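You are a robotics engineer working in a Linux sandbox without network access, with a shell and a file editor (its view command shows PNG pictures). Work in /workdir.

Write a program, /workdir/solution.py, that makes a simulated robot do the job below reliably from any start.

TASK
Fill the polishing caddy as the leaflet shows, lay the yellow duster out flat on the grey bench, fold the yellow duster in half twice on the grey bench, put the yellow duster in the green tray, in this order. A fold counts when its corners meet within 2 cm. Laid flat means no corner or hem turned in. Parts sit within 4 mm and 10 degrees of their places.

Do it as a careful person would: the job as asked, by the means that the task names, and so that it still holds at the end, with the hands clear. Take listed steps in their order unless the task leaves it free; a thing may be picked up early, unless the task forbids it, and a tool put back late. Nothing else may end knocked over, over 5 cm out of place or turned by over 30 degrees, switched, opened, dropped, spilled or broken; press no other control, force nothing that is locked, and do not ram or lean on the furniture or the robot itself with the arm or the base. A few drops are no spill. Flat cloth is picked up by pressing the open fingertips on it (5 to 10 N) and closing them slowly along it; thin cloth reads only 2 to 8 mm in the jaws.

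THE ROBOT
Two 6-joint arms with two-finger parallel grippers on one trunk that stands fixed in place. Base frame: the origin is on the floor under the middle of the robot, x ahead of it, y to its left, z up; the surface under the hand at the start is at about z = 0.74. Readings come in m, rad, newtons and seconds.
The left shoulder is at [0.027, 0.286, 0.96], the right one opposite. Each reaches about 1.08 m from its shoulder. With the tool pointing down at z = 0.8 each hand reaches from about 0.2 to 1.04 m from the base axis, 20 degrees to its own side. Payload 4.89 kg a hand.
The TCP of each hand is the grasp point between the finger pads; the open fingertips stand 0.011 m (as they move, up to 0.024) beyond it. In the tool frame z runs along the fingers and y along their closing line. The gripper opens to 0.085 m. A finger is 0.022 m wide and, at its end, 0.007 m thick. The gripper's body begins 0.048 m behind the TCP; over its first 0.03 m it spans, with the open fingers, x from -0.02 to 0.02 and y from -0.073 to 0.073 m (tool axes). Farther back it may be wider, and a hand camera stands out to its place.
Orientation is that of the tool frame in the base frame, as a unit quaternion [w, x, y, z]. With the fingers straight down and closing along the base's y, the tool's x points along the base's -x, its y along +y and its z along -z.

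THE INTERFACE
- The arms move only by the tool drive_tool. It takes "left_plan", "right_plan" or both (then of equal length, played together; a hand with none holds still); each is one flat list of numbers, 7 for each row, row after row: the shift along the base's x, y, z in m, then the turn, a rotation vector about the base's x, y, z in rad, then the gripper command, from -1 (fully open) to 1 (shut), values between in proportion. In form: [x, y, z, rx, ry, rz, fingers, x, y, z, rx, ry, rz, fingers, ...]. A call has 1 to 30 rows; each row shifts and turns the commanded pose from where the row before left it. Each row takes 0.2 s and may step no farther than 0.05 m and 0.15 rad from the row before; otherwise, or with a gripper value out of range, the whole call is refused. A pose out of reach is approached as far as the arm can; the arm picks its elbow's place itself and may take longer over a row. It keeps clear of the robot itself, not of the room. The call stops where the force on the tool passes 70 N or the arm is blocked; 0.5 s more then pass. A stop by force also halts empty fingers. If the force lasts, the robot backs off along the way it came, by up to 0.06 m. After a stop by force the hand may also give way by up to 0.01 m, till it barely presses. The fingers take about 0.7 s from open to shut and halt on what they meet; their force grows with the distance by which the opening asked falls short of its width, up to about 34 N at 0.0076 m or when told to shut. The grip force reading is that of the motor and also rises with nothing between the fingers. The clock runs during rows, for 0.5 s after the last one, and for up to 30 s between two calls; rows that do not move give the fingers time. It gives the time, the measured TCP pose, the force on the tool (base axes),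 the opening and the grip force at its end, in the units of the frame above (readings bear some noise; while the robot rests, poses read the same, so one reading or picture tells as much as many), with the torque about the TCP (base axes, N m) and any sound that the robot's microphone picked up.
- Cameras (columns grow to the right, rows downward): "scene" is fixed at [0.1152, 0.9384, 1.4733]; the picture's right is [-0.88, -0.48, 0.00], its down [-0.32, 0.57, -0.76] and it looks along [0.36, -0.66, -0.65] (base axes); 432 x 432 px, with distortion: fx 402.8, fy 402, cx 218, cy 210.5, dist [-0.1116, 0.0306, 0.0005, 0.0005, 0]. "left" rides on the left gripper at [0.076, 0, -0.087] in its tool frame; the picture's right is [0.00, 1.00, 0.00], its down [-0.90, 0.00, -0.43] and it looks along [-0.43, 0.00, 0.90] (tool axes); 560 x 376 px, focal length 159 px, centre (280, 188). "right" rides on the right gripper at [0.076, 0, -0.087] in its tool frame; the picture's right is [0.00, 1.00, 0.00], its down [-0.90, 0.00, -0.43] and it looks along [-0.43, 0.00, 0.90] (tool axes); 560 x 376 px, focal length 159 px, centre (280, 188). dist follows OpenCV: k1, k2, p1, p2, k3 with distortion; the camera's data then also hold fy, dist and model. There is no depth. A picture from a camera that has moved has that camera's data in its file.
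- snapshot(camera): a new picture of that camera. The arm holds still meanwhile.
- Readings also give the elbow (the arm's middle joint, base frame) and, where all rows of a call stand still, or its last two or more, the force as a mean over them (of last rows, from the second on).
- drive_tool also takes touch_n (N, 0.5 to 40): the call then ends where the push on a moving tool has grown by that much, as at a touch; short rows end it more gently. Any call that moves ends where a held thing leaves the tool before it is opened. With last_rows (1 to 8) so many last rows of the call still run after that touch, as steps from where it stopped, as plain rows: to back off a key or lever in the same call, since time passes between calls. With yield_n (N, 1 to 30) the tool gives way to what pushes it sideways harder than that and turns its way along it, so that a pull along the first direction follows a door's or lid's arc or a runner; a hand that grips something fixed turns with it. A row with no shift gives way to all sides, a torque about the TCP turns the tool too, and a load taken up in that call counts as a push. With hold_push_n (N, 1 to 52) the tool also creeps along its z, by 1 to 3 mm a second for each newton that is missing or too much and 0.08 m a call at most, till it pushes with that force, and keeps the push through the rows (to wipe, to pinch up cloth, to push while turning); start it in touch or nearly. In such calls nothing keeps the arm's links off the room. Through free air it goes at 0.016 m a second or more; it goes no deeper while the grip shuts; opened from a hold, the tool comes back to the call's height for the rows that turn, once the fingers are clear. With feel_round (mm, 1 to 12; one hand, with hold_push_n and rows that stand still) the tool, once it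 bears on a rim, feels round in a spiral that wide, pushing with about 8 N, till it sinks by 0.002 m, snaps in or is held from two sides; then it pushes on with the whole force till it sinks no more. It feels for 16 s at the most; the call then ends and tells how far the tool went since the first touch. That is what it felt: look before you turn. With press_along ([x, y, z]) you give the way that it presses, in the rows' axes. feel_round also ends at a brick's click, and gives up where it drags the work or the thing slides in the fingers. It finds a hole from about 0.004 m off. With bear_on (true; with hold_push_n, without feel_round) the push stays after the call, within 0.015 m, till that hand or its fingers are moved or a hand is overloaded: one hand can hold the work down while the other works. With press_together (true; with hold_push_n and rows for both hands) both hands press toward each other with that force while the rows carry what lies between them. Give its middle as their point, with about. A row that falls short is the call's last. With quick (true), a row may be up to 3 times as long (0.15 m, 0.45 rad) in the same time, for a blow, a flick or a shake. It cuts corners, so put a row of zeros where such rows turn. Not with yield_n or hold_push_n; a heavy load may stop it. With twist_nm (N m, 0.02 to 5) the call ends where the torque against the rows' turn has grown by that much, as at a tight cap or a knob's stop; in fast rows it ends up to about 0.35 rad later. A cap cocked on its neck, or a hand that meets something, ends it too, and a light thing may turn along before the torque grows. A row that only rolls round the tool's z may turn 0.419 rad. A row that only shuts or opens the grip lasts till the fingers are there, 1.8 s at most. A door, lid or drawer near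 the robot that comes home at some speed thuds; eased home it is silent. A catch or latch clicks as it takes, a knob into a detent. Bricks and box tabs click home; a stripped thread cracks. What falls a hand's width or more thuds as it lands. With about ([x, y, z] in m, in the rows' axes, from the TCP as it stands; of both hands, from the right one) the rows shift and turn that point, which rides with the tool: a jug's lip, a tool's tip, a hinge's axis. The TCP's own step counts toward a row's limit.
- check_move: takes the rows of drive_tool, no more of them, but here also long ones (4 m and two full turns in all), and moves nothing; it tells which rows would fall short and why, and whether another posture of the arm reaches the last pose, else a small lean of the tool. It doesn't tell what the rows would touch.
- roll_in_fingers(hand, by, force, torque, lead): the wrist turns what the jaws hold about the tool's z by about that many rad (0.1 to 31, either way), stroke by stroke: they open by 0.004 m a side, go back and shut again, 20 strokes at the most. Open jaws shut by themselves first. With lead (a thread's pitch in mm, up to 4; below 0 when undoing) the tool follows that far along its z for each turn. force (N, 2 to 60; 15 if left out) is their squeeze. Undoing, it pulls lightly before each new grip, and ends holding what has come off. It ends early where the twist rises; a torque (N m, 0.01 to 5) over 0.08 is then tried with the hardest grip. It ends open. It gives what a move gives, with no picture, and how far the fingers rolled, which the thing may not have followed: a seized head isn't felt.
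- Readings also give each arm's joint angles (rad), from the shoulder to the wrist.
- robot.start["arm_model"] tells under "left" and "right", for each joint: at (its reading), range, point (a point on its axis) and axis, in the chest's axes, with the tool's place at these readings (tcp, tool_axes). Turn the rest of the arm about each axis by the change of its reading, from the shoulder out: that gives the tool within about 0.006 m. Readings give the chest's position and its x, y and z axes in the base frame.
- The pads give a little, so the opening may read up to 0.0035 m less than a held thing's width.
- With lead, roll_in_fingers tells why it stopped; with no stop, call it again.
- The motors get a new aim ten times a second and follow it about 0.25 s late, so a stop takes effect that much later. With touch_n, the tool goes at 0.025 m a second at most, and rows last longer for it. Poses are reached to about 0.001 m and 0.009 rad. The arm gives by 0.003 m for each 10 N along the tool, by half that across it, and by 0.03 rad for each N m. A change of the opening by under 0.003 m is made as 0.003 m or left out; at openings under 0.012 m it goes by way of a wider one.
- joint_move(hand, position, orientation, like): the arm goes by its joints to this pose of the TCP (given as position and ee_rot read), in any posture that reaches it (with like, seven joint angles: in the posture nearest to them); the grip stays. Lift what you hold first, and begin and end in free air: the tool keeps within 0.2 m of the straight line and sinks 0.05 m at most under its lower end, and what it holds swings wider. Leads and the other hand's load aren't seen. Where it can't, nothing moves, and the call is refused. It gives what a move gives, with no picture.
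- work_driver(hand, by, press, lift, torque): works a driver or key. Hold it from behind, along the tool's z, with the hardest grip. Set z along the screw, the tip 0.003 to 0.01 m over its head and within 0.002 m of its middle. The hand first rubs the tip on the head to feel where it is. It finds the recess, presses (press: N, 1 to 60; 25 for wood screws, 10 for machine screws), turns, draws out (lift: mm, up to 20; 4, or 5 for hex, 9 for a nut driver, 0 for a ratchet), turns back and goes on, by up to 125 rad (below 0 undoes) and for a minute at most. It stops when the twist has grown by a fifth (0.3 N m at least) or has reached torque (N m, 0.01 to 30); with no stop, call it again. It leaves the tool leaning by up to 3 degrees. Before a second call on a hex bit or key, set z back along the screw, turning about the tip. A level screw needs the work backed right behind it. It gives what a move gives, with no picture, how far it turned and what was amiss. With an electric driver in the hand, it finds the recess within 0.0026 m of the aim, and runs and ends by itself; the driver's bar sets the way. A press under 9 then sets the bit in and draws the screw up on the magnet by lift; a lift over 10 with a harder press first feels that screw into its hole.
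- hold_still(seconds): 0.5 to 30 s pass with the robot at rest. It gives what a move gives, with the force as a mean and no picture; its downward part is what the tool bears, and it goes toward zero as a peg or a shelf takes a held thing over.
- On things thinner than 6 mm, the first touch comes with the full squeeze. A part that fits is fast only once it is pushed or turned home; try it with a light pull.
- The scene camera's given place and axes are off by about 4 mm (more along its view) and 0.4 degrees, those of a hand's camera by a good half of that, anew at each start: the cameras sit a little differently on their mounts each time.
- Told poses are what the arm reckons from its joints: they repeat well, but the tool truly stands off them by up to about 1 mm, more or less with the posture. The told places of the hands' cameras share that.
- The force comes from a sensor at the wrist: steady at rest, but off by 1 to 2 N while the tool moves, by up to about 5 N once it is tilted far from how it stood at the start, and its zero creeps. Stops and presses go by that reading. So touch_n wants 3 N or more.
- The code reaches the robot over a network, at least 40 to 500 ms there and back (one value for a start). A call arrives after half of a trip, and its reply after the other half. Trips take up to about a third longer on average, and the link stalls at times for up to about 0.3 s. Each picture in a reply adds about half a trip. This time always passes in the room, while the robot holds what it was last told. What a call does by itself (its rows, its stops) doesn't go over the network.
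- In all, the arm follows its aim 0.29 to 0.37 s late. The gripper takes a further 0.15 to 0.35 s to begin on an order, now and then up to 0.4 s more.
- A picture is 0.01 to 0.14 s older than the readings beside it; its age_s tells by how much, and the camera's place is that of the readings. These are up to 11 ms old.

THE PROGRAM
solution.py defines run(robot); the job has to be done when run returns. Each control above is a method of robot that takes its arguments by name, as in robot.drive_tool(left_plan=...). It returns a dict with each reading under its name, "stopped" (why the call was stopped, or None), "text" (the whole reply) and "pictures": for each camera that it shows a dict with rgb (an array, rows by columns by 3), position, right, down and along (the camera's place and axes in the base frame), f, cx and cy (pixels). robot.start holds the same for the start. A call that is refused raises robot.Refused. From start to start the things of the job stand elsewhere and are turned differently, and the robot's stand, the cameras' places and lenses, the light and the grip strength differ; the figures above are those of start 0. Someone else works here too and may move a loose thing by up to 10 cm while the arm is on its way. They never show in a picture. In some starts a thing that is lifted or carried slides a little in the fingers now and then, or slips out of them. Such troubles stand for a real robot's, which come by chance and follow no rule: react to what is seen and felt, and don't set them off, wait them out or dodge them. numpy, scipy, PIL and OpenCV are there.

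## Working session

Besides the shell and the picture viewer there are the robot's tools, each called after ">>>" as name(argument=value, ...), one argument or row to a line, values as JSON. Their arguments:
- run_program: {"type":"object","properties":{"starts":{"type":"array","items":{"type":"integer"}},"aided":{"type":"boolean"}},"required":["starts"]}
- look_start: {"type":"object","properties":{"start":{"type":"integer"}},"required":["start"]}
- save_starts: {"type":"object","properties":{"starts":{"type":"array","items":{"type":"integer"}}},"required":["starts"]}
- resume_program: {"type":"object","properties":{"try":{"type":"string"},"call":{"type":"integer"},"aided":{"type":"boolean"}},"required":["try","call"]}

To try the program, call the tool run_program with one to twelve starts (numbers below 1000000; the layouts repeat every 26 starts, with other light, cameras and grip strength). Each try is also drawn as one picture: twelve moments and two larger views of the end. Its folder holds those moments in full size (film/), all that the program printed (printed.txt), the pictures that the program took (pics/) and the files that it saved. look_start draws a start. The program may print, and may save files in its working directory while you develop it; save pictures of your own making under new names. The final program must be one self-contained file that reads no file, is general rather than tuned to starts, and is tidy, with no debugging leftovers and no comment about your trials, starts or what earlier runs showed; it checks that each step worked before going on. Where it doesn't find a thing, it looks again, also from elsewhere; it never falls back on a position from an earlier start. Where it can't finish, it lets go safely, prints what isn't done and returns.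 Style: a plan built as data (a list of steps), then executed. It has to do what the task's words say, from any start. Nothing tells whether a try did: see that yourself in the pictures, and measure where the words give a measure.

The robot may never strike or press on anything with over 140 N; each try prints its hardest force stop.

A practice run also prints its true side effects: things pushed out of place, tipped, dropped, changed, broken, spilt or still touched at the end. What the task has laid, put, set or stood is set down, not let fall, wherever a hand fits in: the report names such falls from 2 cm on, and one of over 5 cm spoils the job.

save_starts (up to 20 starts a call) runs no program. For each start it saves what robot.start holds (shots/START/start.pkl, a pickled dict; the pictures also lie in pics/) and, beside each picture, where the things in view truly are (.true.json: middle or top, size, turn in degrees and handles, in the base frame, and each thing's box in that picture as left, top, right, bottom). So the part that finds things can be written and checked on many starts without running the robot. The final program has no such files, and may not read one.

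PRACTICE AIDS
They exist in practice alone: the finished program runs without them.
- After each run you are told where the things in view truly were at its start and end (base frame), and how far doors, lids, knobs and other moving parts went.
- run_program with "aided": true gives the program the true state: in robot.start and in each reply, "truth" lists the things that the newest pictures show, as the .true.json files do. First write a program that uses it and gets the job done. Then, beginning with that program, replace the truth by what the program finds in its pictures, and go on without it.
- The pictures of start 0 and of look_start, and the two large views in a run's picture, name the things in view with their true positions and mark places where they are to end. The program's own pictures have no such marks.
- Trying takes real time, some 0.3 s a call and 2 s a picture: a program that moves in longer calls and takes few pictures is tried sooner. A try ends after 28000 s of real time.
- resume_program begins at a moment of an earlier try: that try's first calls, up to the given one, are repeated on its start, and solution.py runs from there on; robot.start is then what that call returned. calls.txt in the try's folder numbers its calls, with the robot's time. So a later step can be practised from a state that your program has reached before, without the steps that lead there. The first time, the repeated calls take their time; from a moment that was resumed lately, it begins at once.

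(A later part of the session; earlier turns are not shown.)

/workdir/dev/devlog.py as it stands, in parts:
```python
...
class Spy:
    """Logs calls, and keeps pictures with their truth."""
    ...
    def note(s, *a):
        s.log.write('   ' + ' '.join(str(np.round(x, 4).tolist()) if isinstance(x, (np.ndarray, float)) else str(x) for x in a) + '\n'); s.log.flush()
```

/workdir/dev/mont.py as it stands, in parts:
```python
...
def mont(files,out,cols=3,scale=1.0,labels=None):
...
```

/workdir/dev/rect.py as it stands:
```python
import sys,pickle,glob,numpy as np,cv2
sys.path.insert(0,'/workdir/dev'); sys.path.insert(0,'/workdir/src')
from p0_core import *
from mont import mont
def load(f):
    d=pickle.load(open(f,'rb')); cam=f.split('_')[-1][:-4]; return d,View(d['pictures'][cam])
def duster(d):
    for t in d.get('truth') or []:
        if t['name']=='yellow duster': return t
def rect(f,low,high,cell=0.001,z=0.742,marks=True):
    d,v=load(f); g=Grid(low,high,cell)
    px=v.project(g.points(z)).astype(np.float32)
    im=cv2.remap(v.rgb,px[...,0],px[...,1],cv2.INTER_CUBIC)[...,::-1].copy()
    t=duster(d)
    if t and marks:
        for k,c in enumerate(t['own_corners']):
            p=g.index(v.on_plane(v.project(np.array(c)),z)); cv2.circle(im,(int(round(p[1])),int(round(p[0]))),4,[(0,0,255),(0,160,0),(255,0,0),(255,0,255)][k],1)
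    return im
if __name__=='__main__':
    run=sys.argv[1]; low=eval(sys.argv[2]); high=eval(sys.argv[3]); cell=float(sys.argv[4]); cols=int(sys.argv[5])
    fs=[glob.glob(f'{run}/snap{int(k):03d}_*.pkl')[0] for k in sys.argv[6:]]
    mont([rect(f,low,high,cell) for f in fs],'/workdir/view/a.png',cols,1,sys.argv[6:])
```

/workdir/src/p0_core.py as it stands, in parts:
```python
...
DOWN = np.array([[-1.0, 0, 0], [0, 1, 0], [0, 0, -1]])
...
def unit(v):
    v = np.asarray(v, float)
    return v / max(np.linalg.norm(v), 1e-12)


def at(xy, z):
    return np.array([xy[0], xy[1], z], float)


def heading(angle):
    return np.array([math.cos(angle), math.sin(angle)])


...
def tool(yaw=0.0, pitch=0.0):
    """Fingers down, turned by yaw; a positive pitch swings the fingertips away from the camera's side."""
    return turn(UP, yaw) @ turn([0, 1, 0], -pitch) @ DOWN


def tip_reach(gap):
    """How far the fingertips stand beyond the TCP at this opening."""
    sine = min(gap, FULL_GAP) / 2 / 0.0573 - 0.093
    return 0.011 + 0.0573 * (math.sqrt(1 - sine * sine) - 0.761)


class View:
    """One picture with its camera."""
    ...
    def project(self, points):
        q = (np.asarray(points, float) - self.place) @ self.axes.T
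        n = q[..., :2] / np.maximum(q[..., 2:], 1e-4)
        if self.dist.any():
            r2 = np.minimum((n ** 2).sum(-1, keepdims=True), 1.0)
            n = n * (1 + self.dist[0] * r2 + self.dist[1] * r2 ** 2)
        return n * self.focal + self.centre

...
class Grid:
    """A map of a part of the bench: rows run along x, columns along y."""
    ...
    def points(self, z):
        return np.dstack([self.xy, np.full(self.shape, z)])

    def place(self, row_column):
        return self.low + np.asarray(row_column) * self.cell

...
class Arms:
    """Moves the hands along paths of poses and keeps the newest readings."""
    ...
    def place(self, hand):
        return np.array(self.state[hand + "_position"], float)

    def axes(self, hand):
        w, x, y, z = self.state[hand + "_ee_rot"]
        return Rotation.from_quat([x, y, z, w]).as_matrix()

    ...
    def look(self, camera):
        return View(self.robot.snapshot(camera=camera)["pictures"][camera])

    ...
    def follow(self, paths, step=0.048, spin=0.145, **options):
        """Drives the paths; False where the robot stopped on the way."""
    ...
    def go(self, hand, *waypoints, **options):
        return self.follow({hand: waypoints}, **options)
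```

```bash
cd /workdir; ls runs/004_start7/pics runs/004_start7; cat dev/mont.py; ls runs | head -30
```

```text
runs/004_start7:
calls.txt
film
film.png
pics
printed.txt
solution.py

runs/004_start7/pics:
000_left.json
000_left.png
000_right.json
000_right.png
000_scene.json
000_scene.png
004_right.json
004_right.png
006_right.json
006_right.png
008_right.json
008_right.png
011_right.json
011_right.png
013_right.json
013_right.png
015_right.json
015_right.png
018_right.json
018_right.png
020_right.json
020_right.png
022_right.json
022_right.png
025_right.json
025_right.png
027_left.json
027_left.png
028_scene.json
028_scene.png
import sys,cv2,numpy as np
def mont(files,out,cols=3,scale=1.0,labels=None):
    ims=[cv2.imread(f) if isinstance(f,str) else f for f in files]
    if scale!=1: ims=[cv2.resize(i,None,fx=scale,fy=scale,interpolation=cv2.INTER_CUBIC if scale>1 else cv2.INTER_AREA) for i in ims]
    h=max(i.shape[0] for i in ims);w=max(i.shape[1] for i in ims)
    rows=(len(ims)+cols-1)//cols
    M=np.zeros((rows*h,cols*w,3),np.uint8)
    for k,i in enumerate(ims):
        r,c=divmod(k,cols); M[r*h:r*h+i.shape[0],c*w:c*w+i.shape[1]]=i
        if labels: cv2.putText(M,str(labels[k]),(c*w+4,r*h+16),0,0.55,(0,255,255),2)
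    cv2.imwrite(out,M)
if __name__=='__main__':
    fs=sys.argv[4:]
    mont(fs,sys.argv[1],int(sys.argv[2]),float(sys.argv[3]),[f.split('/')[-1][:-4] for f in fs])
003_start7
004_start7
005_start0
006_start1
006_start11
006_start24
006_start7
007_start1
007_start11
007_start24
008_start0
008_start1
008_start11
008_start19
008_start25
008_start7
009_start0
009_start1
009_start11
009_start13
009_start2
009_start24
009_start7
009_start8
010_start1
011_start1
012_start1
013_start1
014_start1
015_start1
```

```bash
cd /workdir; python dev/mont.py view/a.png 2 1.5 runs/004_start7/pics/0{13,15,18,20,22,25}_right.png; for k in 18 20 22; do cat runs/004_start7/pics/0${k}_right.json; echo; done
```

```text
{"position": [0.6237, -0.1298, 1.0386], "right": [-0.0024, 1.0, 0.0017], "down": [0.9028, 0.0016, 0.4301], "along": [0.4301, 0.0025, -0.9028], "f": 159.1, "cx": 280.0, "cy": 188.0, "age_s": 0.039}
{"position": [0.6238, -0.1299, 0.9486], "right": [0.0058, 1.0, -0.0008], "down": [0.9043, -0.005, 0.4268], "along": [0.4267, -0.0032, -0.9043], "f": 159.1, "cx": 280.0, "cy": 188.0, "age_s": 0.024}
{"position": [0.5031, -0.1287, 1.0083], "right": [-0.0019, 1.0, 0.0006], "down": [0.9022, 0.0014, 0.4314], "along": [0.4314, 0.0014, -0.9022], "f": 159.1, "cx": 280.0, "cy": 188.0, "age_s": 0.03}
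```

View /workdir/view/a.png

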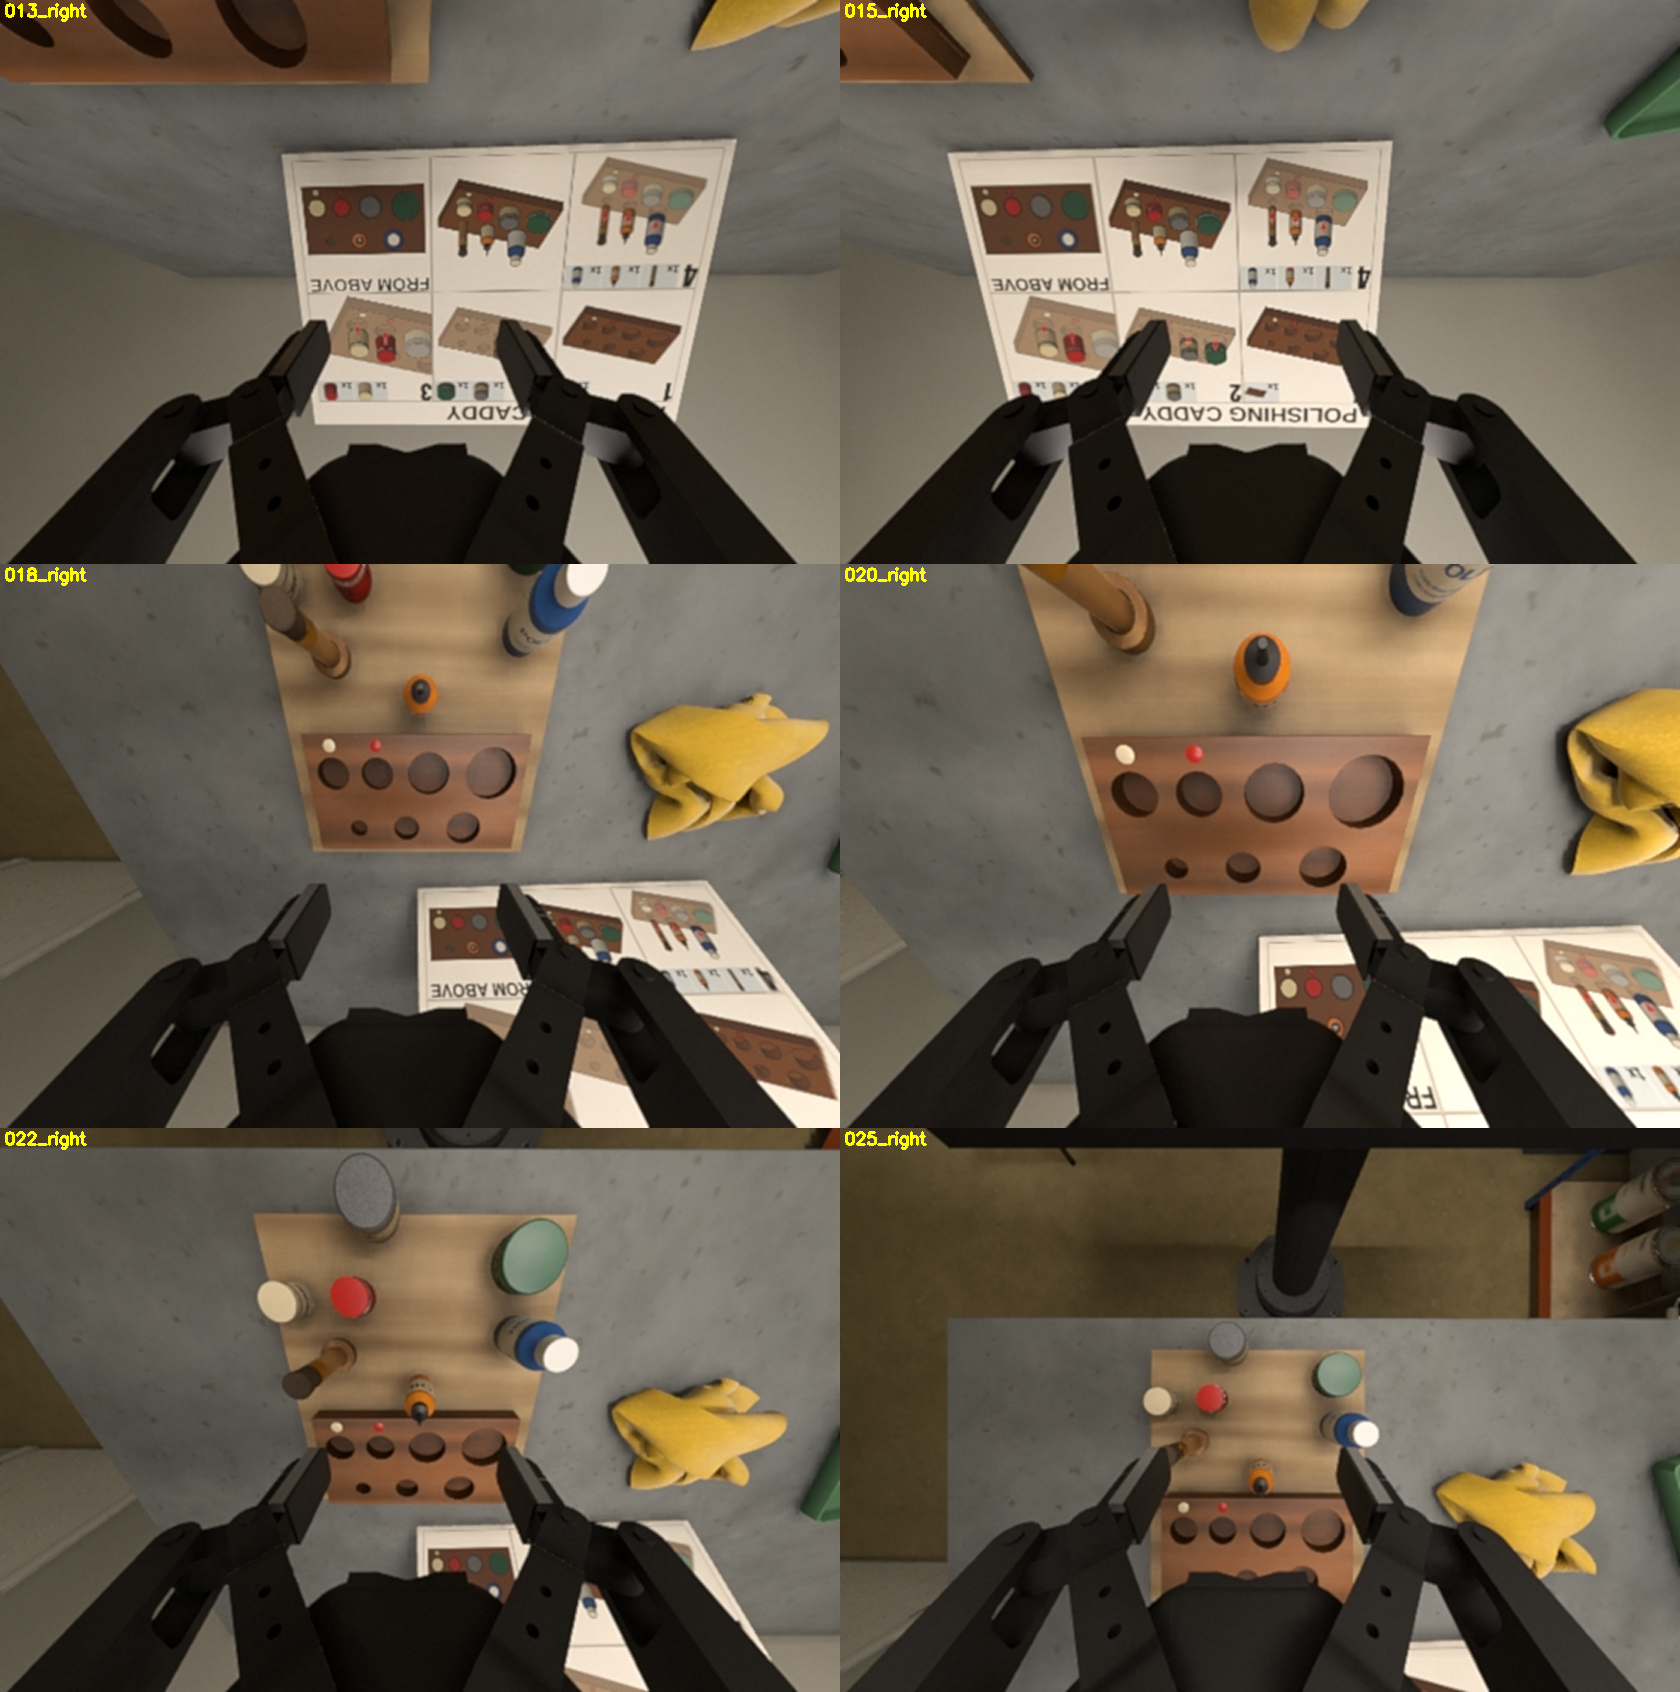

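```bash
cd /workdir; cat > dev/cad0.py <<'E'
import sys,json,cv2,numpy as np
sys.path.insert(0,'/workdir/dev'); sys.path.insert(0,'/workdir/src')
from p0_core import *
from mont import mont
def pv(f):
    d=json.load(open(f+'.json')); d['rgb']=cv2.imread(f+'.png')[...,::-1]; return View(d)
def rv(v,low,high,z,cell=0.0004):
    g=Grid(low,high,cell); px=v.project(g.points(z)).astype(np.float32)
    return cv2.remap(np.ascontiguousarray(v.rgb),px[...,0],px[...,1],cv2.INTER_CUBIC)[...,::-1].copy()
if __name__=='__main__':
    ims=[]
    for k in (18,20):
        v=pv(f'runs/004_start7/pics/0{k}_right')
        im=rv(v,(0.69-0.08,-0.13-0.13),(0.69+0.08,-0.13+0.13),0.773,0.0002)
        ims.append(im)
    mont(ims,'view/a.png',1,1)
E
python dev/cad0.py
```

```text
(no output)
```

View /workdir/view/a.png

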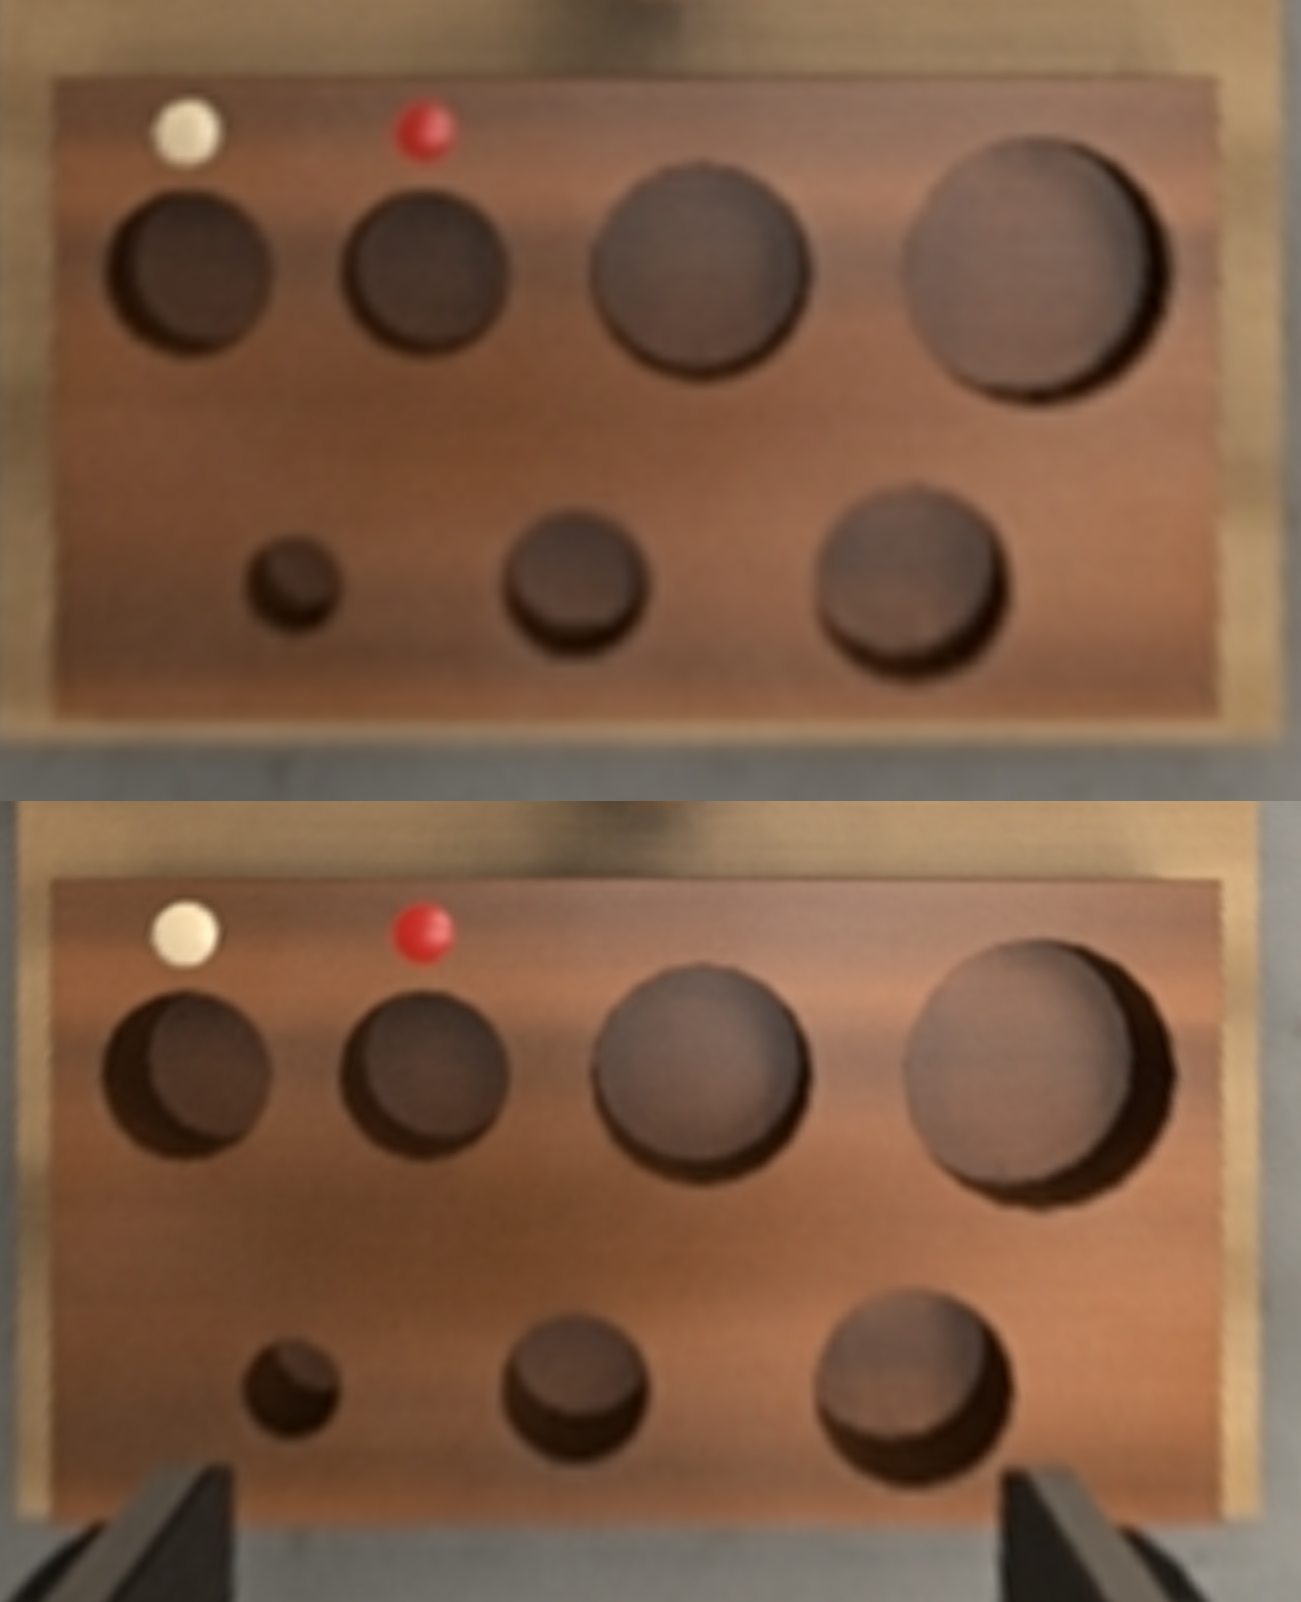

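```bash
cd /workdir; cat > dev/col1.py <<'E'
NAMES=['green wax tin','steel wool roll','cream touch-up pot','red touch-up pot','round dusting brush','orange oil bottle','blue polish bottle']
def run(robot):
    robot=Spy(robot); robot.cloth=False; a=Arms(robot); rng=np.random.default_rng(int(a.place('left')[0]*1e4))
    a.follow({'left':[(at([0.55,0.35],1.05),DOWN,0.085)],'right':[(at([0.66,-0.13],1.10),DOWN,0.085)]})
    a.look('right'); T={t['name']:t for t in robot.last['truth']}
    b=np.array(T['caddy board']['centre'][:2]); c=b+[0.085,0]
    for dy in (0.13,-0.13):
        a.go('right',(at(b+[0,dy],0.97),DOWN)); a.look('right')
    for yaw,z in ((-math.pi/2,0.90),(0,0.90),(math.pi/2,0.90),(math.pi/2,0.98)):
        R=tool(yaw); a.go('right',(at(c-0.05*R[:2,0],z),R)); a.look('right')
    for k,n in enumerate(NAMES):
        yaw=[1.57,1.0,0.3,-0.3,-1.0,-1.57,0][k]
        a.go('right',(at(np.array(T[n]['centre'][:2])+rng.normal(0,0.003,2),0.90),tool(yaw))); a.look('right')
E
cat src/p0_core.py dev/devlog.py dev/col1.py > solution.py
```

```text
(no output)
```

>>> run_program(
  starts=[2,3,6,12,17,22,5,23],
  aided=true,
)

```text
start 2: the program ran to its end; ended at 32 s after 28 calls; force stops 0; side effects: none; picture: runs/024_start2/film.png
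truly, at the start (base frame, m): green wax tin middle [0.556, 0.123, 0.764], turned 70.0 degrees; steel wool roll middle [0.441, 0.028, 0.773], turned 34.0 degrees; red touch-up pot middle [0.591, 0.05, 0.769], turned -8.0 degrees; cream touch-up pot middle [0.455, -0.215, 0.756], turned 175.0 degrees; blue polish bottle middle [0.55, -0.034, 0.797], turned 145.0 degrees; orange oil bottle middle [0.487, 0.096, 0.795], turned -93.0 degrees; round dusting brush middle [0.56, -0.11, 0.801], turned -90.0 degrees; yellow duster middle [0.631, 0.275, 0.762], its own corners [[0.69, 0.296, 0.741], [0.714, 0.21, 0.746], [0.639, 0.305, 0.793], [0.623, 0.344, 0.741]], 20% lying open; grey bench top [0.795, 0.3, 0.74], turned -90.0 degrees; duster tray top [0.584, 0.593, 0.744], turned -104.0 degrees; caddy board middle [0.605, -0.03, 0.751], turned -90.0 degrees; polishing caddy middle [0.69, -0.03, 0.761], turned -90.0 degrees
truly, at the end (base frame, m): green wax tin middle [0.556, 0.123, 0.764], turned 70.0 degrees; steel wool roll middle [0.441, 0.028, 0.773], turned 34.0 degrees; red touch-up pot middle [0.591, 0.05, 0.769], turned -8.0 degrees; cream touch-up pot middle [0.455, -0.215, 0.756], turned 175.0 degrees; blue polish bottle middle [0.55, -0.034, 0.797], turned 145.0 degrees; orange oil bottle middle [0.487, 0.096, 0.795], turned -93.0 degrees; round dusting brush middle [0.56, -0.11, 0.801], turned -90.0 degrees; yellow duster middle [0.631, 0.275, 0.762], its own corners [[0.69, 0.296, 0.741], [0.714, 0.21, 0.746], [0.639, 0.305, 0.793], [0.623, 0.344, 0.741]], 20% lying open; grey bench top [0.795, 0.3, 0.74], turned -90.0 degrees; duster tray top [0.584, 0.593, 0.744], turned -104.0 degrees; caddy board middle [0.605, -0.03, 0.751], turned -90.0 degrees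; polishing caddy middle [0.69, -0.03, 0.761], turned -90.0 degrees; green tray middle [0.584, 0.593, 0.751], turned -104.0 degrees

start 3: the program ran to its end; ended at 35 s after 28 calls; force stops 0; side effects: none; picture: runs/024_start3/film.png
truly, at the start (base frame, m): green wax tin middle [0.444, -0.25, 0.767], turned -169.0 degrees; steel wool roll middle [0.576, 0.061, 0.761], turned 3.0 degrees; red touch-up pot middle [0.461, -0.063, 0.769], turned -92.0 degrees; cream touch-up pot middle [0.549, -0.262, 0.769], turned -126.0 degrees; blue polish bottle middle [0.543, -0.068, 0.797], turned -35.0 degrees; orange oil bottle middle [0.524, -0.164, 0.795], turned -107.0 degrees; round dusting brush middle [0.56, -0.21, 0.801], turned -90.0 degrees; yellow duster middle [0.573, 0.225, 0.762], its own corners [[0.638, 0.225, 0.741], [0.653, 0.144, 0.741], [0.524, 0.271, 0.761], [0.57, 0.318, 0.741]], 21% lying open; grey bench top [0.795, 0.2, 0.74], turned -90.0 degrees; duster tray top [0.611, 0.525, 0.744], turned -77.0 degrees; caddy board middle [0.605, -0.13, 0.751], turned -90.0 degrees; polishing caddy middle [0.69, -0.13, 0.761], turned -90.0 degrees; caddy leaflet middle [0.945, 0.168, 0.873], turned -94.0 degrees
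truly, at the end (base frame, m): green wax tin middle [0.444, -0.25, 0.767], turned -169.0 degrees; steel wool roll middle [0.576, 0.061, 0.761], turned 3.0 degrees; red touch-up pot middle [0.461, -0.063, 0.769], turned -92.0 degrees; cream touch-up pot middle [0.549, -0.262, 0.769], turned -126.0 degrees; blue polish bottle middle [0.543, -0.068, 0.797], turned -35.0 degrees; orange oil bottle middle [0.524, -0.164, 0.795], turned -107.0 degrees; round dusting brush middle [0.56, -0.21, 0.801], turned -90.0 degrees; yellow duster middle [0.573, 0.225, 0.762], its own corners [[0.638, 0.225, 0.741], [0.653, 0.144, 0.741], [0.524, 0.271, 0.761], [0.57, 0.318, 0.741]], 21% lying open; grey bench top [0.795, 0.2, 0.74], turned -90.0 degrees; duster tray top [0.611, 0.525, 0.744], turned -77.0 degrees; caddy board middle [0.605, -0.13, 0.751], turned -90.0 degrees; polishing caddy middle [0.69, -0.13, 0.761], turned -90.0 degrees; green tray middle [0.611, 0.525, 0.751], turned -77.0 degrees

start 6: the program ran to its end; ended at 41 s after 28 calls; force stops 0; side effects: none; picture: runs/024_start6/film.png
truly, at the start (base frame, m): green wax tin middle [0.506, -0.071, 0.767], turned -118.0 degrees; steel wool roll middle [0.443, -0.241, 0.773], turned 127.0 degrees; red touch-up pot middle [0.541, -0.15, 0.769], turned -50.0 degrees; cream touch-up pot middle [0.585, -0.06, 0.769], turned 23.0 degrees; blue polish bottle middle [0.575, 0.076, 0.759], turned -180.0 degrees; orange oil bottle middle [0.511, -0.316, 0.754], turned -180.0 degrees; round dusting brush middle [0.56, -0.21, 0.801], turned -90.0 degrees; yellow duster middle [0.561, 0.222, 0.762], its own corners [[0.615, 0.234, 0.741], [0.65, 0.168, 0.741], [0.584, 0.238, 0.786], [0.543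, 0.298, 0.741]], 20% lying open; grey bench top [0.795, 0.2, 0.74], turned -90.0 degrees; duster tray top [0.617, 0.517, 0.744], turned -125.0 degrees; caddy board middle [0.605, -0.13, 0.751], turned -90.0 degrees; polishing caddy middle [0.69, -0.13, 0.761], turned -90.0 degrees; caddy leaflet middle [0.912, 0.23, 0.873], turned -94.0 degrees
truly, at the end (base frame, m): green wax tin middle [0.506, -0.071, 0.767], turned -118.0 degrees; steel wool roll middle [0.443, -0.241, 0.773], turned 127.0 degrees; red touch-up pot middle [0.541, -0.15, 0.769], turned -50.0 degrees; cream touch-up pot middle [0.585, -0.06, 0.769], turned 23.0 degrees; blue polish bottle middle [0.575, 0.076, 0.759], turned -180.0 degrees; orange oil bottle middle [0.511, -0.316, 0.754], turned -180.0 degrees; round dusting brush middle [0.56, -0.21, 0.801], turned -90.0 degrees; yellow duster middle [0.561, 0.222, 0.762], its own corners [[0.615, 0.234, 0.741], [0.65, 0.168, 0.741], [0.584, 0.238, 0.786], [0.543, 0.298, 0.741]], 20% lying open; grey bench top [0.795, 0.2, 0.74], turned -90.0 degrees; duster tray top [0.617, 0.517, 0.744], turned -125.0 degrees; caddy board middle [0.605, -0.13, 0.751], turned -90.0 degrees; polishing caddy middle [0.69, -0.13, 0.761], turned -90.0 degrees; green tray middle [0.617, 0.517, 0.751], turned -125.0 degrees; caddy leaflet middle [0.912, 0.23, 0.873], turned -94.0 degrees

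start 12: the program ran to its end; ended at 38 s after 28 calls; force stops 0; side effects: none; picture: runs/024_start12/film.png
truly, at the start (base frame, m): green wax tin middle [0.479, -0.219, 0.764], turned -45.0 degrees; steel wool roll middle [0.493, -0.14, 0.773], turned 93.0 degrees; red touch-up pot middle [0.628, -0.083, 0.769], turned -101.0 degrees; cream touch-up pot middle [0.605, -0.21, 0.769], turned -45.0 degrees; blue polish bottle middle [0.581, 0.126, 0.759], turned 1.0 degrees; orange oil bottle middle [0.505, 0.02, 0.795], turned -39.0 degrees; round dusting brush middle [0.61, -0.16, 0.801], turned -90.0 degrees; yellow duster middle [0.584, 0.294, 0.76], its own corners [[0.642, 0.326, 0.741], [0.679, 0.244, 0.741], [0.577, 0.319, 0.798], [0.56, 0.386, 0.741]], 20% lying open; grey bench top [0.845, 0.25, 0.74], turned -90.0 degrees; duster tray top [0.611, 0.548, 0.744], turned -89.0 degrees; caddy board middle [0.655, -0.08, 0.751], turned -90.0 degrees; polishing caddy middle [0.74, -0.08, 0.761], turned -90.0 degrees; caddy leaflet middle [1.012, 0.265, 0.873], turned -90.0 degrees; green tray middle [0.611, 0.548, 0.751], turned -89.0 degrees
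truly, at the end (base frame, m): green wax tin middle [0.479, -0.219, 0.764], turned -45.0 degrees; steel wool roll middle [0.493, -0.14, 0.773], turned 93.0 degrees; red touch-up pot middle [0.628, -0.083, 0.769], turned -101.0 degrees; cream touch-up pot middle [0.605, -0.21, 0.769], turned -45.0 degrees; blue polish bottle middle [0.581, 0.126, 0.759], turned 1.0 degrees; orange oil bottle middle [0.505, 0.02, 0.795], turned -39.0 degrees; round dusting brush middle [0.61, -0.16, 0.801], turned -90.0 degrees; yellow duster middle [0.584, 0.294, 0.76], its own corners [[0.642, 0.326, 0.741], [0.679, 0.244, 0.741], [0.577, 0.319, 0.798], [0.56, 0.386, 0.741]], 20% lying open; grey bench top [0.845, 0.25, 0.74], turned -90.0 degrees; duster tray top [0.611, 0.548, 0.744], turned -89.0 degrees; caddy board middle [0.655, -0.08, 0.751], turned -90.0 degrees; polishing caddy middle [0.74, -0.08, 0.761], turned -90.0 degrees; green tray middle [0.611, 0.548, 0.751], turned -89.0 degrees

start 17: the program ran to its end; ended at 48 s after 28 calls; force stops 0; side effects: none; picture: runs/024_start17/film.png
truly, at the start (base frame, m): green wax tin middle [0.496, -0.04, 0.767], turned -74.0 degrees; steel wool roll middle [0.558, -0.286, 0.769], turned -97.0 degrees; red touch-up pot middle [0.626, -0.314, 0.756], turned 176.0 degrees; cream touch-up pot middle [0.441, -0.131, 0.769], turned 114.0 degrees; blue polish bottle middle [0.581, -0.047, 0.797], turned 28.0 degrees; orange oil bottle middle [0.502, -0.173, 0.795], turned 118.0 degrees; round dusting brush middle [0.56, -0.21, 0.801], turned -90.0 degrees; yellow duster middle [0.619, 0.231, 0.757], its own corners [[0.668, 0.274, 0.741], [0.73, 0.233, 0.746], [0.525, 0.215, 0.741], [0.516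, 0.26, 0.741]], 23% lying open; grey bench top [0.795, 0.2, 0.74], turned -90.0 degrees; duster tray top [0.536, 0.459, 0.744], turned -95.0 degrees; caddy board middle [0.605, -0.13, 0.751], turned -90.0 degrees; polishing caddy middle [0.69, -0.13, 0.761], turned -90.0 degrees; caddy leaflet middle [0.855, 0.271, 0.873], turned -96.0 degrees; green tray middle [0.536, 0.459, 0.751], turned -95.0 degrees
truly, at the end (base frame, m): green wax tin middle [0.496, -0.04, 0.767], turned -74.0 degrees; steel wool roll middle [0.558, -0.286, 0.769], turned -97.0 degrees; red touch-up pot middle [0.626, -0.314, 0.756], turned 176.0 degrees; cream touch-up pot middle [0.441, -0.131, 0.769], turned 114.0 degrees; blue polish bottle middle [0.581, -0.047, 0.797], turned 28.0 degrees; orange oil bottle middle [0.502, -0.173, 0.795], turned 118.0 degrees; round dusting brush middle [0.56, -0.21, 0.801], turned -90.0 degrees; yellow duster middle [0.619, 0.231, 0.757], its own corners [[0.668, 0.274, 0.741], [0.73, 0.233, 0.746], [0.525, 0.215, 0.741], [0.516, 0.26, 0.741]], 23% lying open; grey bench top [0.795, 0.2, 0.74], turned -90.0 degrees; duster tray top [0.536, 0.459, 0.744], turned -95.0 degrees; caddy board middle [0.605, -0.13, 0.751], turned -90.0 degrees; polishing caddy middle [0.69, -0.13, 0.761], turned -90.0 degrees; green tray middle [0.536, 0.459, 0.751], turned -95.0 degrees; caddy leaflet middle [0.855, 0.271, 0.873], turned -96.0 degrees

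start 22: the program ran to its end; ended at 34 s after 28 calls; force stops 0; side effects: none; picture: runs/024_start22/film.png
truly, at the start (base frame, m): green wax tin middle [0.482, -0.075, 0.765], turned 29.0 degrees; steel wool roll middle [0.51, -0.162, 0.773], turned -17.0 degrees; red touch-up pot middle [0.522, -0.356, 0.756], turned -178.0 degrees; cream touch-up pot middle [0.614, -0.114, 0.769], turned -40.0 degrees; blue polish bottle middle [0.627, 0.027, 0.759], turned 179.0 degrees; orange oil bottle middle [0.582, -0.212, 0.795], turned -172.0 degrees; round dusting brush middle [0.61, -0.26, 0.801], turned -90.0 degrees; yellow duster middle [0.675, 0.198, 0.759], its own corners [[0.736, 0.237, 0.741], [0.783, 0.172, 0.742], [0.604, 0.202, 0.741], [0.585, 0.266, 0.752]], 25% lying open; grey bench top [0.845, 0.15, 0.74], turned -90.0 degrees; duster tray top [0.677, 0.408, 0.744], turned -67.0 degrees; caddy board middle [0.655, -0.18, 0.751], turned -90.0 degrees; polishing caddy middle [0.74, -0.18, 0.761], turned -90.0 degrees
truly, at the end (base frame, m): green wax tin middle [0.482, -0.075, 0.765], turned 29.0 degrees; steel wool roll middle [0.51, -0.162, 0.773], turned -17.0 degrees; red touch-up pot middle [0.522, -0.356, 0.756], turned -178.0 degrees; cream touch-up pot middle [0.614, -0.114, 0.769], turned -40.0 degrees; blue polish bottle middle [0.627, 0.027, 0.759], turned 179.0 degrees; orange oil bottle middle [0.582, -0.212, 0.795], turned -172.0 degrees; round dusting brush middle [0.61, -0.26, 0.801], turned -90.0 degrees; yellow duster middle [0.675, 0.198, 0.759], its own corners [[0.736, 0.237, 0.741], [0.783, 0.172, 0.742], [0.604, 0.202, 0.741], [0.585, 0.266, 0.752]], 25% lying open; grey bench top [0.845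, 0.15, 0.74], turned -90.0 degrees; duster tray top [0.677, 0.408, 0.744], turned -67.0 degrees; caddy board middle [0.655, -0.18, 0.751], turned -90.0 degrees; polishing caddy middle [0.74, -0.18, 0.761], turned -90.0 degrees; green tray middle [0.677, 0.408, 0.751], turned -67.0 degrees; caddy leaflet middle [0.961, 0.117, 0.873], turned -92.0 degrees

start 5: the program ran to its end; ended at 39 s after 28 calls; force stops 0; side effects: none; picture: runs/024_start5/film.png
truly, at the start (base frame, m): green wax tin middle [0.477, -0.035, 0.767], turned -90.0 degrees; steel wool roll middle [0.444, -0.116, 0.773], turned -113.0 degrees; red touch-up pot middle [0.538, -0.088, 0.769], turned 163.0 degrees; cream touch-up pot middle [0.406, -0.255, 0.756], turned 90.0 degrees; blue polish bottle middle [0.552, 0.008, 0.797], turned -25.0 degrees; orange oil bottle middle [0.535, -0.146, 0.795], turned 163.0 degrees; round dusting brush middle [0.56, -0.21, 0.801], turned -90.0 degrees; yellow duster middle [0.655, 0.232, 0.762], its own corners [[0.731, 0.273, 0.748], [0.727, 0.164, 0.741], [0.647, 0.268, 0.791], [0.64, 0.346, 0.743]], 19% lying open; grey bench top [0.795, 0.2, 0.74], turned -90.0 degrees; duster tray top [0.622, 0.469, 0.744], turned -66.0 degrees; green tray middle [0.622, 0.469, 0.751], turned -66.0 degrees; caddy leaflet middle [0.955, 0.099, 0.873], turned -74.0 degrees; polishing caddy middle [0.69, -0.13, 0.761], turned -90.0 degrees; caddy board middle [0.605, -0.13, 0.751], turned -90.0 degrees
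truly, at the end (base frame, m): green wax tin middle [0.477, -0.035, 0.767], turned -90.0 degrees; steel wool roll middle [0.444, -0.116, 0.773], turned -113.0 degrees; red touch-up pot middle [0.538, -0.088, 0.769], turned 163.0 degrees; cream touch-up pot middle [0.406, -0.255, 0.756], turned 90.0 degrees; blue polish bottle middle [0.552, 0.008, 0.797], turned -25.0 degrees; orange oil bottle middle [0.535, -0.146, 0.795], turned 163.0 degrees; round dusting brush middle [0.56, -0.21, 0.801], turned -90.0 degrees; yellow duster middle [0.655, 0.232, 0.762], its own corners [[0.731, 0.273, 0.748], [0.727, 0.164, 0.741], [0.647, 0.268, 0.791], [0.64, 0.346, 0.743]], 19% lying open; grey bench top [0.795, 0.2, 0.74], turned -90.0 degrees; duster tray top [0.622, 0.469, 0.744], turned -66.0 degrees; caddy board middle [0.605, -0.13, 0.751], turned -90.0 degrees; polishing caddy middle [0.69, -0.13, 0.761], turned -90.0 degrees; green tray middle [0.622, 0.469, 0.751], turned -66.0 degrees; caddy leaflet middle [0.955, 0.099, 0.873], turned -74.0 degrees

start 23: the program ran to its end; ended at 33 s after 28 calls; force stops 0; side effects: none; picture: runs/024_start23/film.png
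truly, at the start (base frame, m): green wax tin middle [0.451, 0.023, 0.764], turned 31.0 degrees; steel wool roll middle [0.49, -0.086, 0.773], turned 99.0 degrees; red touch-up pot middle [0.477, -0.182, 0.769], turned -90.0 degrees; cream touch-up pot middle [0.584, -0.134, 0.769], turned 173.0 degrees; blue polish bottle middle [0.495, -0.268, 0.797], turned 137.0 degrees; orange oil bottle middle [0.576, 0.057, 0.754], turned 178.0 degrees; round dusting brush middle [0.56, -0.21, 0.801], turned -90.0 degrees; yellow duster middle [0.636, 0.228, 0.759], its own corners [[0.722, 0.284, 0.744], [0.736, 0.188, 0.741], [0.608, 0.272, 0.774], [0.55, 0.286, 0.741]], 20% lying open; grey bench top [0.795, 0.2, 0.74], turned -90.0 degrees; duster tray top [0.607, 0.466, 0.744], turned -129.0 degrees; polishing caddy middle [0.69, -0.13, 0.761], turned -90.0 degrees; caddy board middle [0.605, -0.13, 0.751], turned -90.0 degrees; caddy leaflet middle [0.914, 0.177, 0.873], turned -94.0 degrees; green tray middle [0.607, 0.466, 0.751], turned -129.0 degrees
truly, at the end (base frame, m): green wax tin middle [0.451, 0.023, 0.764], turned 31.0 degrees; steel wool roll middle [0.49, -0.086, 0.773], turned 99.0 degrees; red touch-up pot middle [0.477, -0.182, 0.769], turned -90.0 degrees; cream touch-up pot middle [0.584, -0.134, 0.769], turned 173.0 degrees; blue polish bottle middle [0.495, -0.268, 0.797], turned 137.0 degrees; orange oil bottle middle [0.576, 0.057, 0.754], turned 178.0 degrees; round dusting brush middle [0.56, -0.21, 0.801], turned -90.0 degrees; yellow duster middle [0.636, 0.228, 0.759], its own corners [[0.722, 0.284, 0.744], [0.736, 0.188, 0.741], [0.608, 0.272, 0.774], [0.55, 0.286, 0.741]], 20% lying open; grey bench top [0.795, 0.2, 0.74], turned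 -90.0 degrees; duster tray top [0.607, 0.466, 0.744], turned -129.0 degrees; caddy board middle [0.605, -0.13, 0.751], turned -90.0 degrees; polishing caddy middle [0.69, -0.13, 0.761], turned -90.0 degrees; green tray middle [0.607, 0.466, 0.751], turned -129.0 degrees
```

```bash
cd /workdir; cat > dev/crops.py <<'E'
import sys; sys.path.insert(0,'/workdir/dev')
from rect import *
NAMES=['green wax tin','steel wool roll','cream touch-up pot','red touch-up pot','round dusting brush','orange oil bottle','blue polish bottle']
def T(d): return {t['name']:t for t in d['truth']}
def crop(v,c,half=0.065,n=200):
    # virtual camera looking at c, keeping the picture's right
    z=unit(c-v.place); x=unit(v.axes[0]-z*(v.axes[0]@z)); y=np.cross(z,x)
    u=np.linspace(-half,half,n); P=c+u[None,:,None]*x+u[:,None,None]*y
    px=v.project(P).astype(np.float32)
    return cv2.remap(np.ascontiguousarray(v.rgb),px[...,0],px[...,1],cv2.INTER_CUBIC)[...,::-1].copy()
if __name__=='__main__':
    ims=[]
    for s in (2,3,6,12,17,22):
        for k,n in enumerate(NAMES):
            d,v=load(f'runs/024_start{s}/snap{8+k:03d}_right.pkl'); ims.append(crop(v,np.array(T(d)[n]['centre'])))
    mont(ims,'view/a.png',7)
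E
python dev/crops.py
```

```text
(no output)
```

View /workdir/view/a.png

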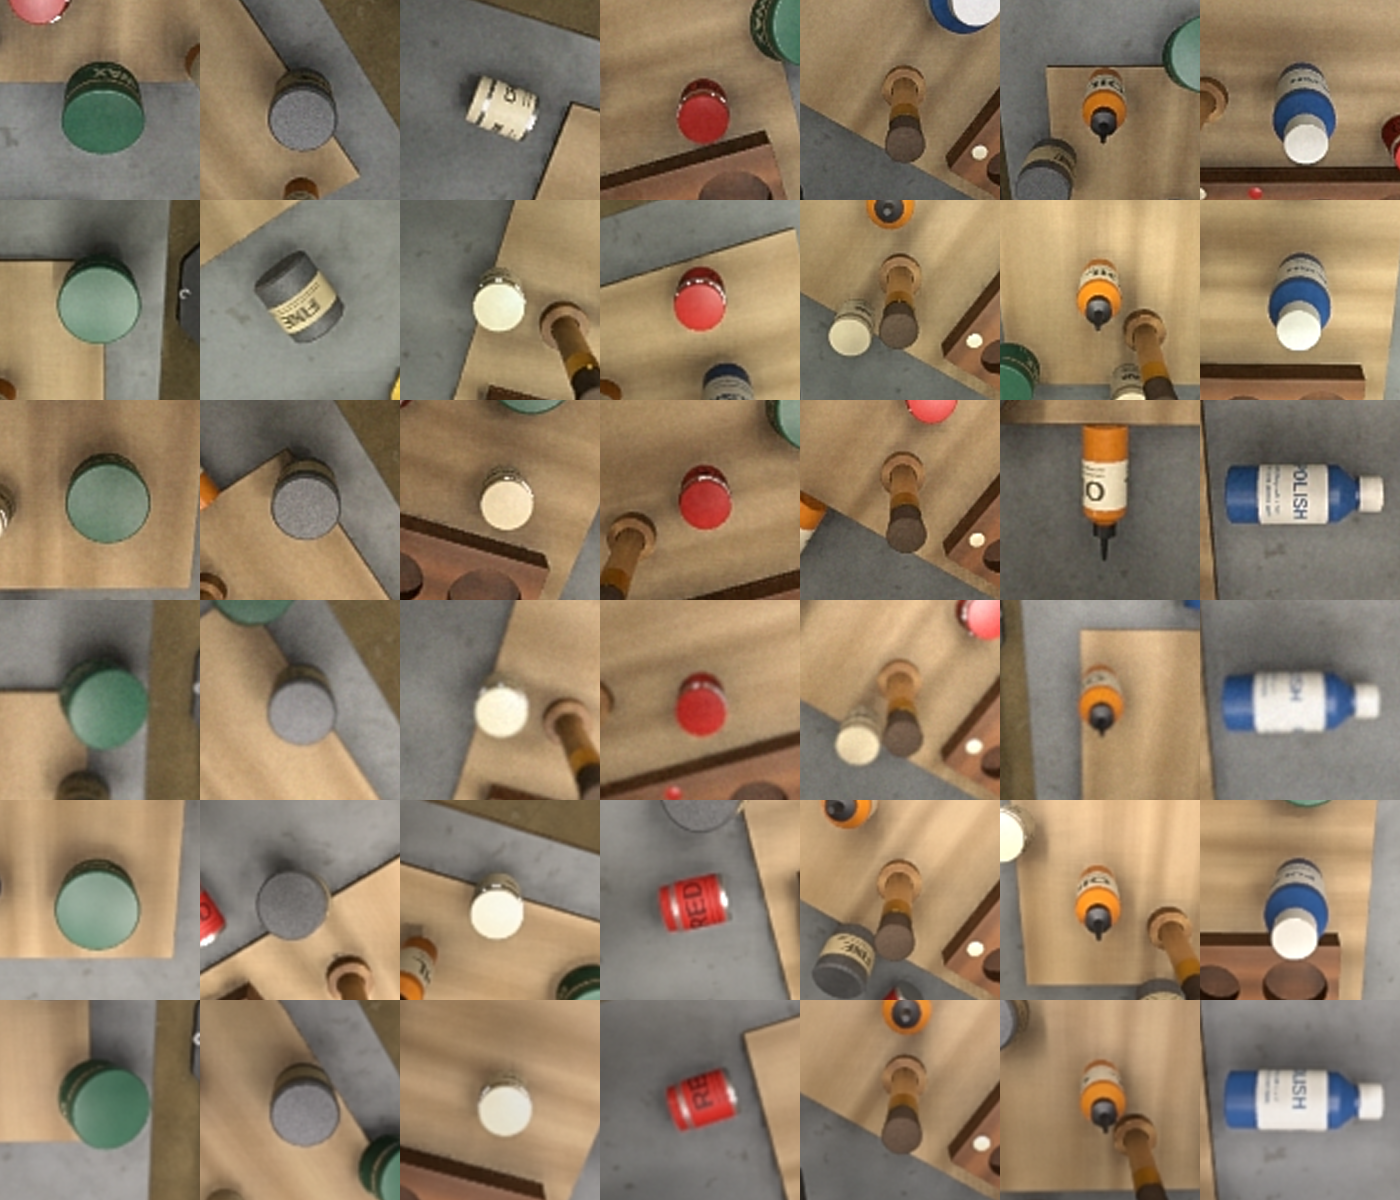

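```bash
cd /workdir; cat > dev/ins1.py <<'E'
import os
P={'green wax tin':(0.026,0.036,0.021,(-0.0252,0.080)),'steel wool roll':(0.021,0.048,0.025,(-0.0252,0.013)),
 'cream touch-up pot':(0.016,0.041,0.023,(-0.0252,-0.089)),'red touch-up pot':(0.016,0.041,0.023,(-0.0252,-0.042)),
 'round dusting brush':(0.0105,0.104,0.05,(0.037,-0.068)),'orange oil bottle':(0.014,0.092,0.04,(0.037,-0.012)),'blue polish bottle':(0.019,0.097,0.05,(0.037,0.055))}
def clearance(p,R,gap,pts):
    q=(pts-p)@R; tip=tip_reach(gap)
    boxes=[(0,0.011,gap/2+0.008,tip),(0,0.014,gap/2+0.016,tip-0.03),(0,0.02,gap/2+0.032,tip-0.042),(0,0.02,0.073,-0.048),(0,0.04,0.05,-0.075),(0.07,0.04,0.025,-0.06)]
    return min(np.max([np.abs(q[:,0]-x)-a,np.abs(q[:,1])-b,q[:,2]-c],axis=0).min() for x,a,b,c in boxes)
def run(robot):
    robot=Spy(robot); robot.cloth=False; a=Arms(robot); s=int(os.getcwd().split('start')[-1]); off={0:0,7:0.003}[s]
    a.follow({'left':[(at([0.55,0.35],1.05),DOWN,0.085)],'right':[(at([0.66,-0.13],1.10),DOWN,0.085)]})
    def T():
        a.look('right'); return {t['name']:t for t in robot.last['truth']}
    th=T(); b=np.array(th['caddy board']['centre'][:2])
    if s==0: a.go('left',(at(b+[0.03,0.30],0.93),tool(-math.pi/2,1.15)))
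    for k,(n,(r,h,tips,pk)) in enumerate(P.items()):
        c=np.array(th[n]['centre']); gap=2*r+0.016; z=c[2]-h/2+tips+tip_reach(2*r)
        pts=np.array([at(np.array(th[m]['centre'][:2])+P[m][0]*heading(w),zz) for m in P if m!=n for w in np.arange(12)*0.5236 for zz in np.linspace(*th[m]['foot_top_z'],6)])
        ys=np.arange(-3.0,3.1,0.2); cl=np.array([clearance(at(c,z),tool(y),gap,pts) for y in ys]); y=ys[np.argmax(np.minimum(cl,0.012)-0.001*np.abs(ys-1.57))]
        robot.note(n,'yaw',y,'clear',cl.max(),cl.min())
        a.go('right',(at(c,0.90),tool(y),gap)); a.go('right',(at(c,z),),step=0.03); a.go('right',(None,None,0.0),(None,))
        a.go('right',(at(c,z+0.125),))
        R=tool(math.pi/2); cad=np.array(th['polishing caddy']['centre'][:2]); goal=cad+pk+off*heading(k*1.3)
        if s==0:
            a.go('right',(at(b+[0.03,0.10],0.95),R)); a.look('left')
            if k==0:
                a.go('right',(None,tool(0))); a.look('left')
        zg=0.773+tips+tip_reach(2*r)
        a.go('right',(at(goal,zg+0.125),R),(at(goal,zg+0.004),)); th.update(T()); robot.note('held',np.array(th[n]['centre'])-a.place('right'),th[n]['tilt'])
        a.go('right',(at(goal,zg-0.025),),touch_n=4); robot.note('depth',zg-a.place('right')[2])
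        if zg-a.place('right')[2]<0.008:
            a.go('right',(None,),(None,),(None,),hold_push_n=8,feel_round=5); robot.note('depth',zg-a.place('right')[2],a.place('right')[:2]-cad-pk)
        a.go('right',(None,None,2*r+0.01),(None,),(None,)); a.go('right',(at(goal,0.92),)); th.update(T())
        robot.note('result',np.array(th[n]['centre'])-at(np.array(th['polishing caddy']['centre'][:2])+pk,h/2),th[n]['tilt'],th['polishing caddy']['centre'],th['polishing caddy']['yaw'])
E
cat src/p0_core.py dev/devlog.py dev/ins1.py > solution.py
```

```text
(no output)
```

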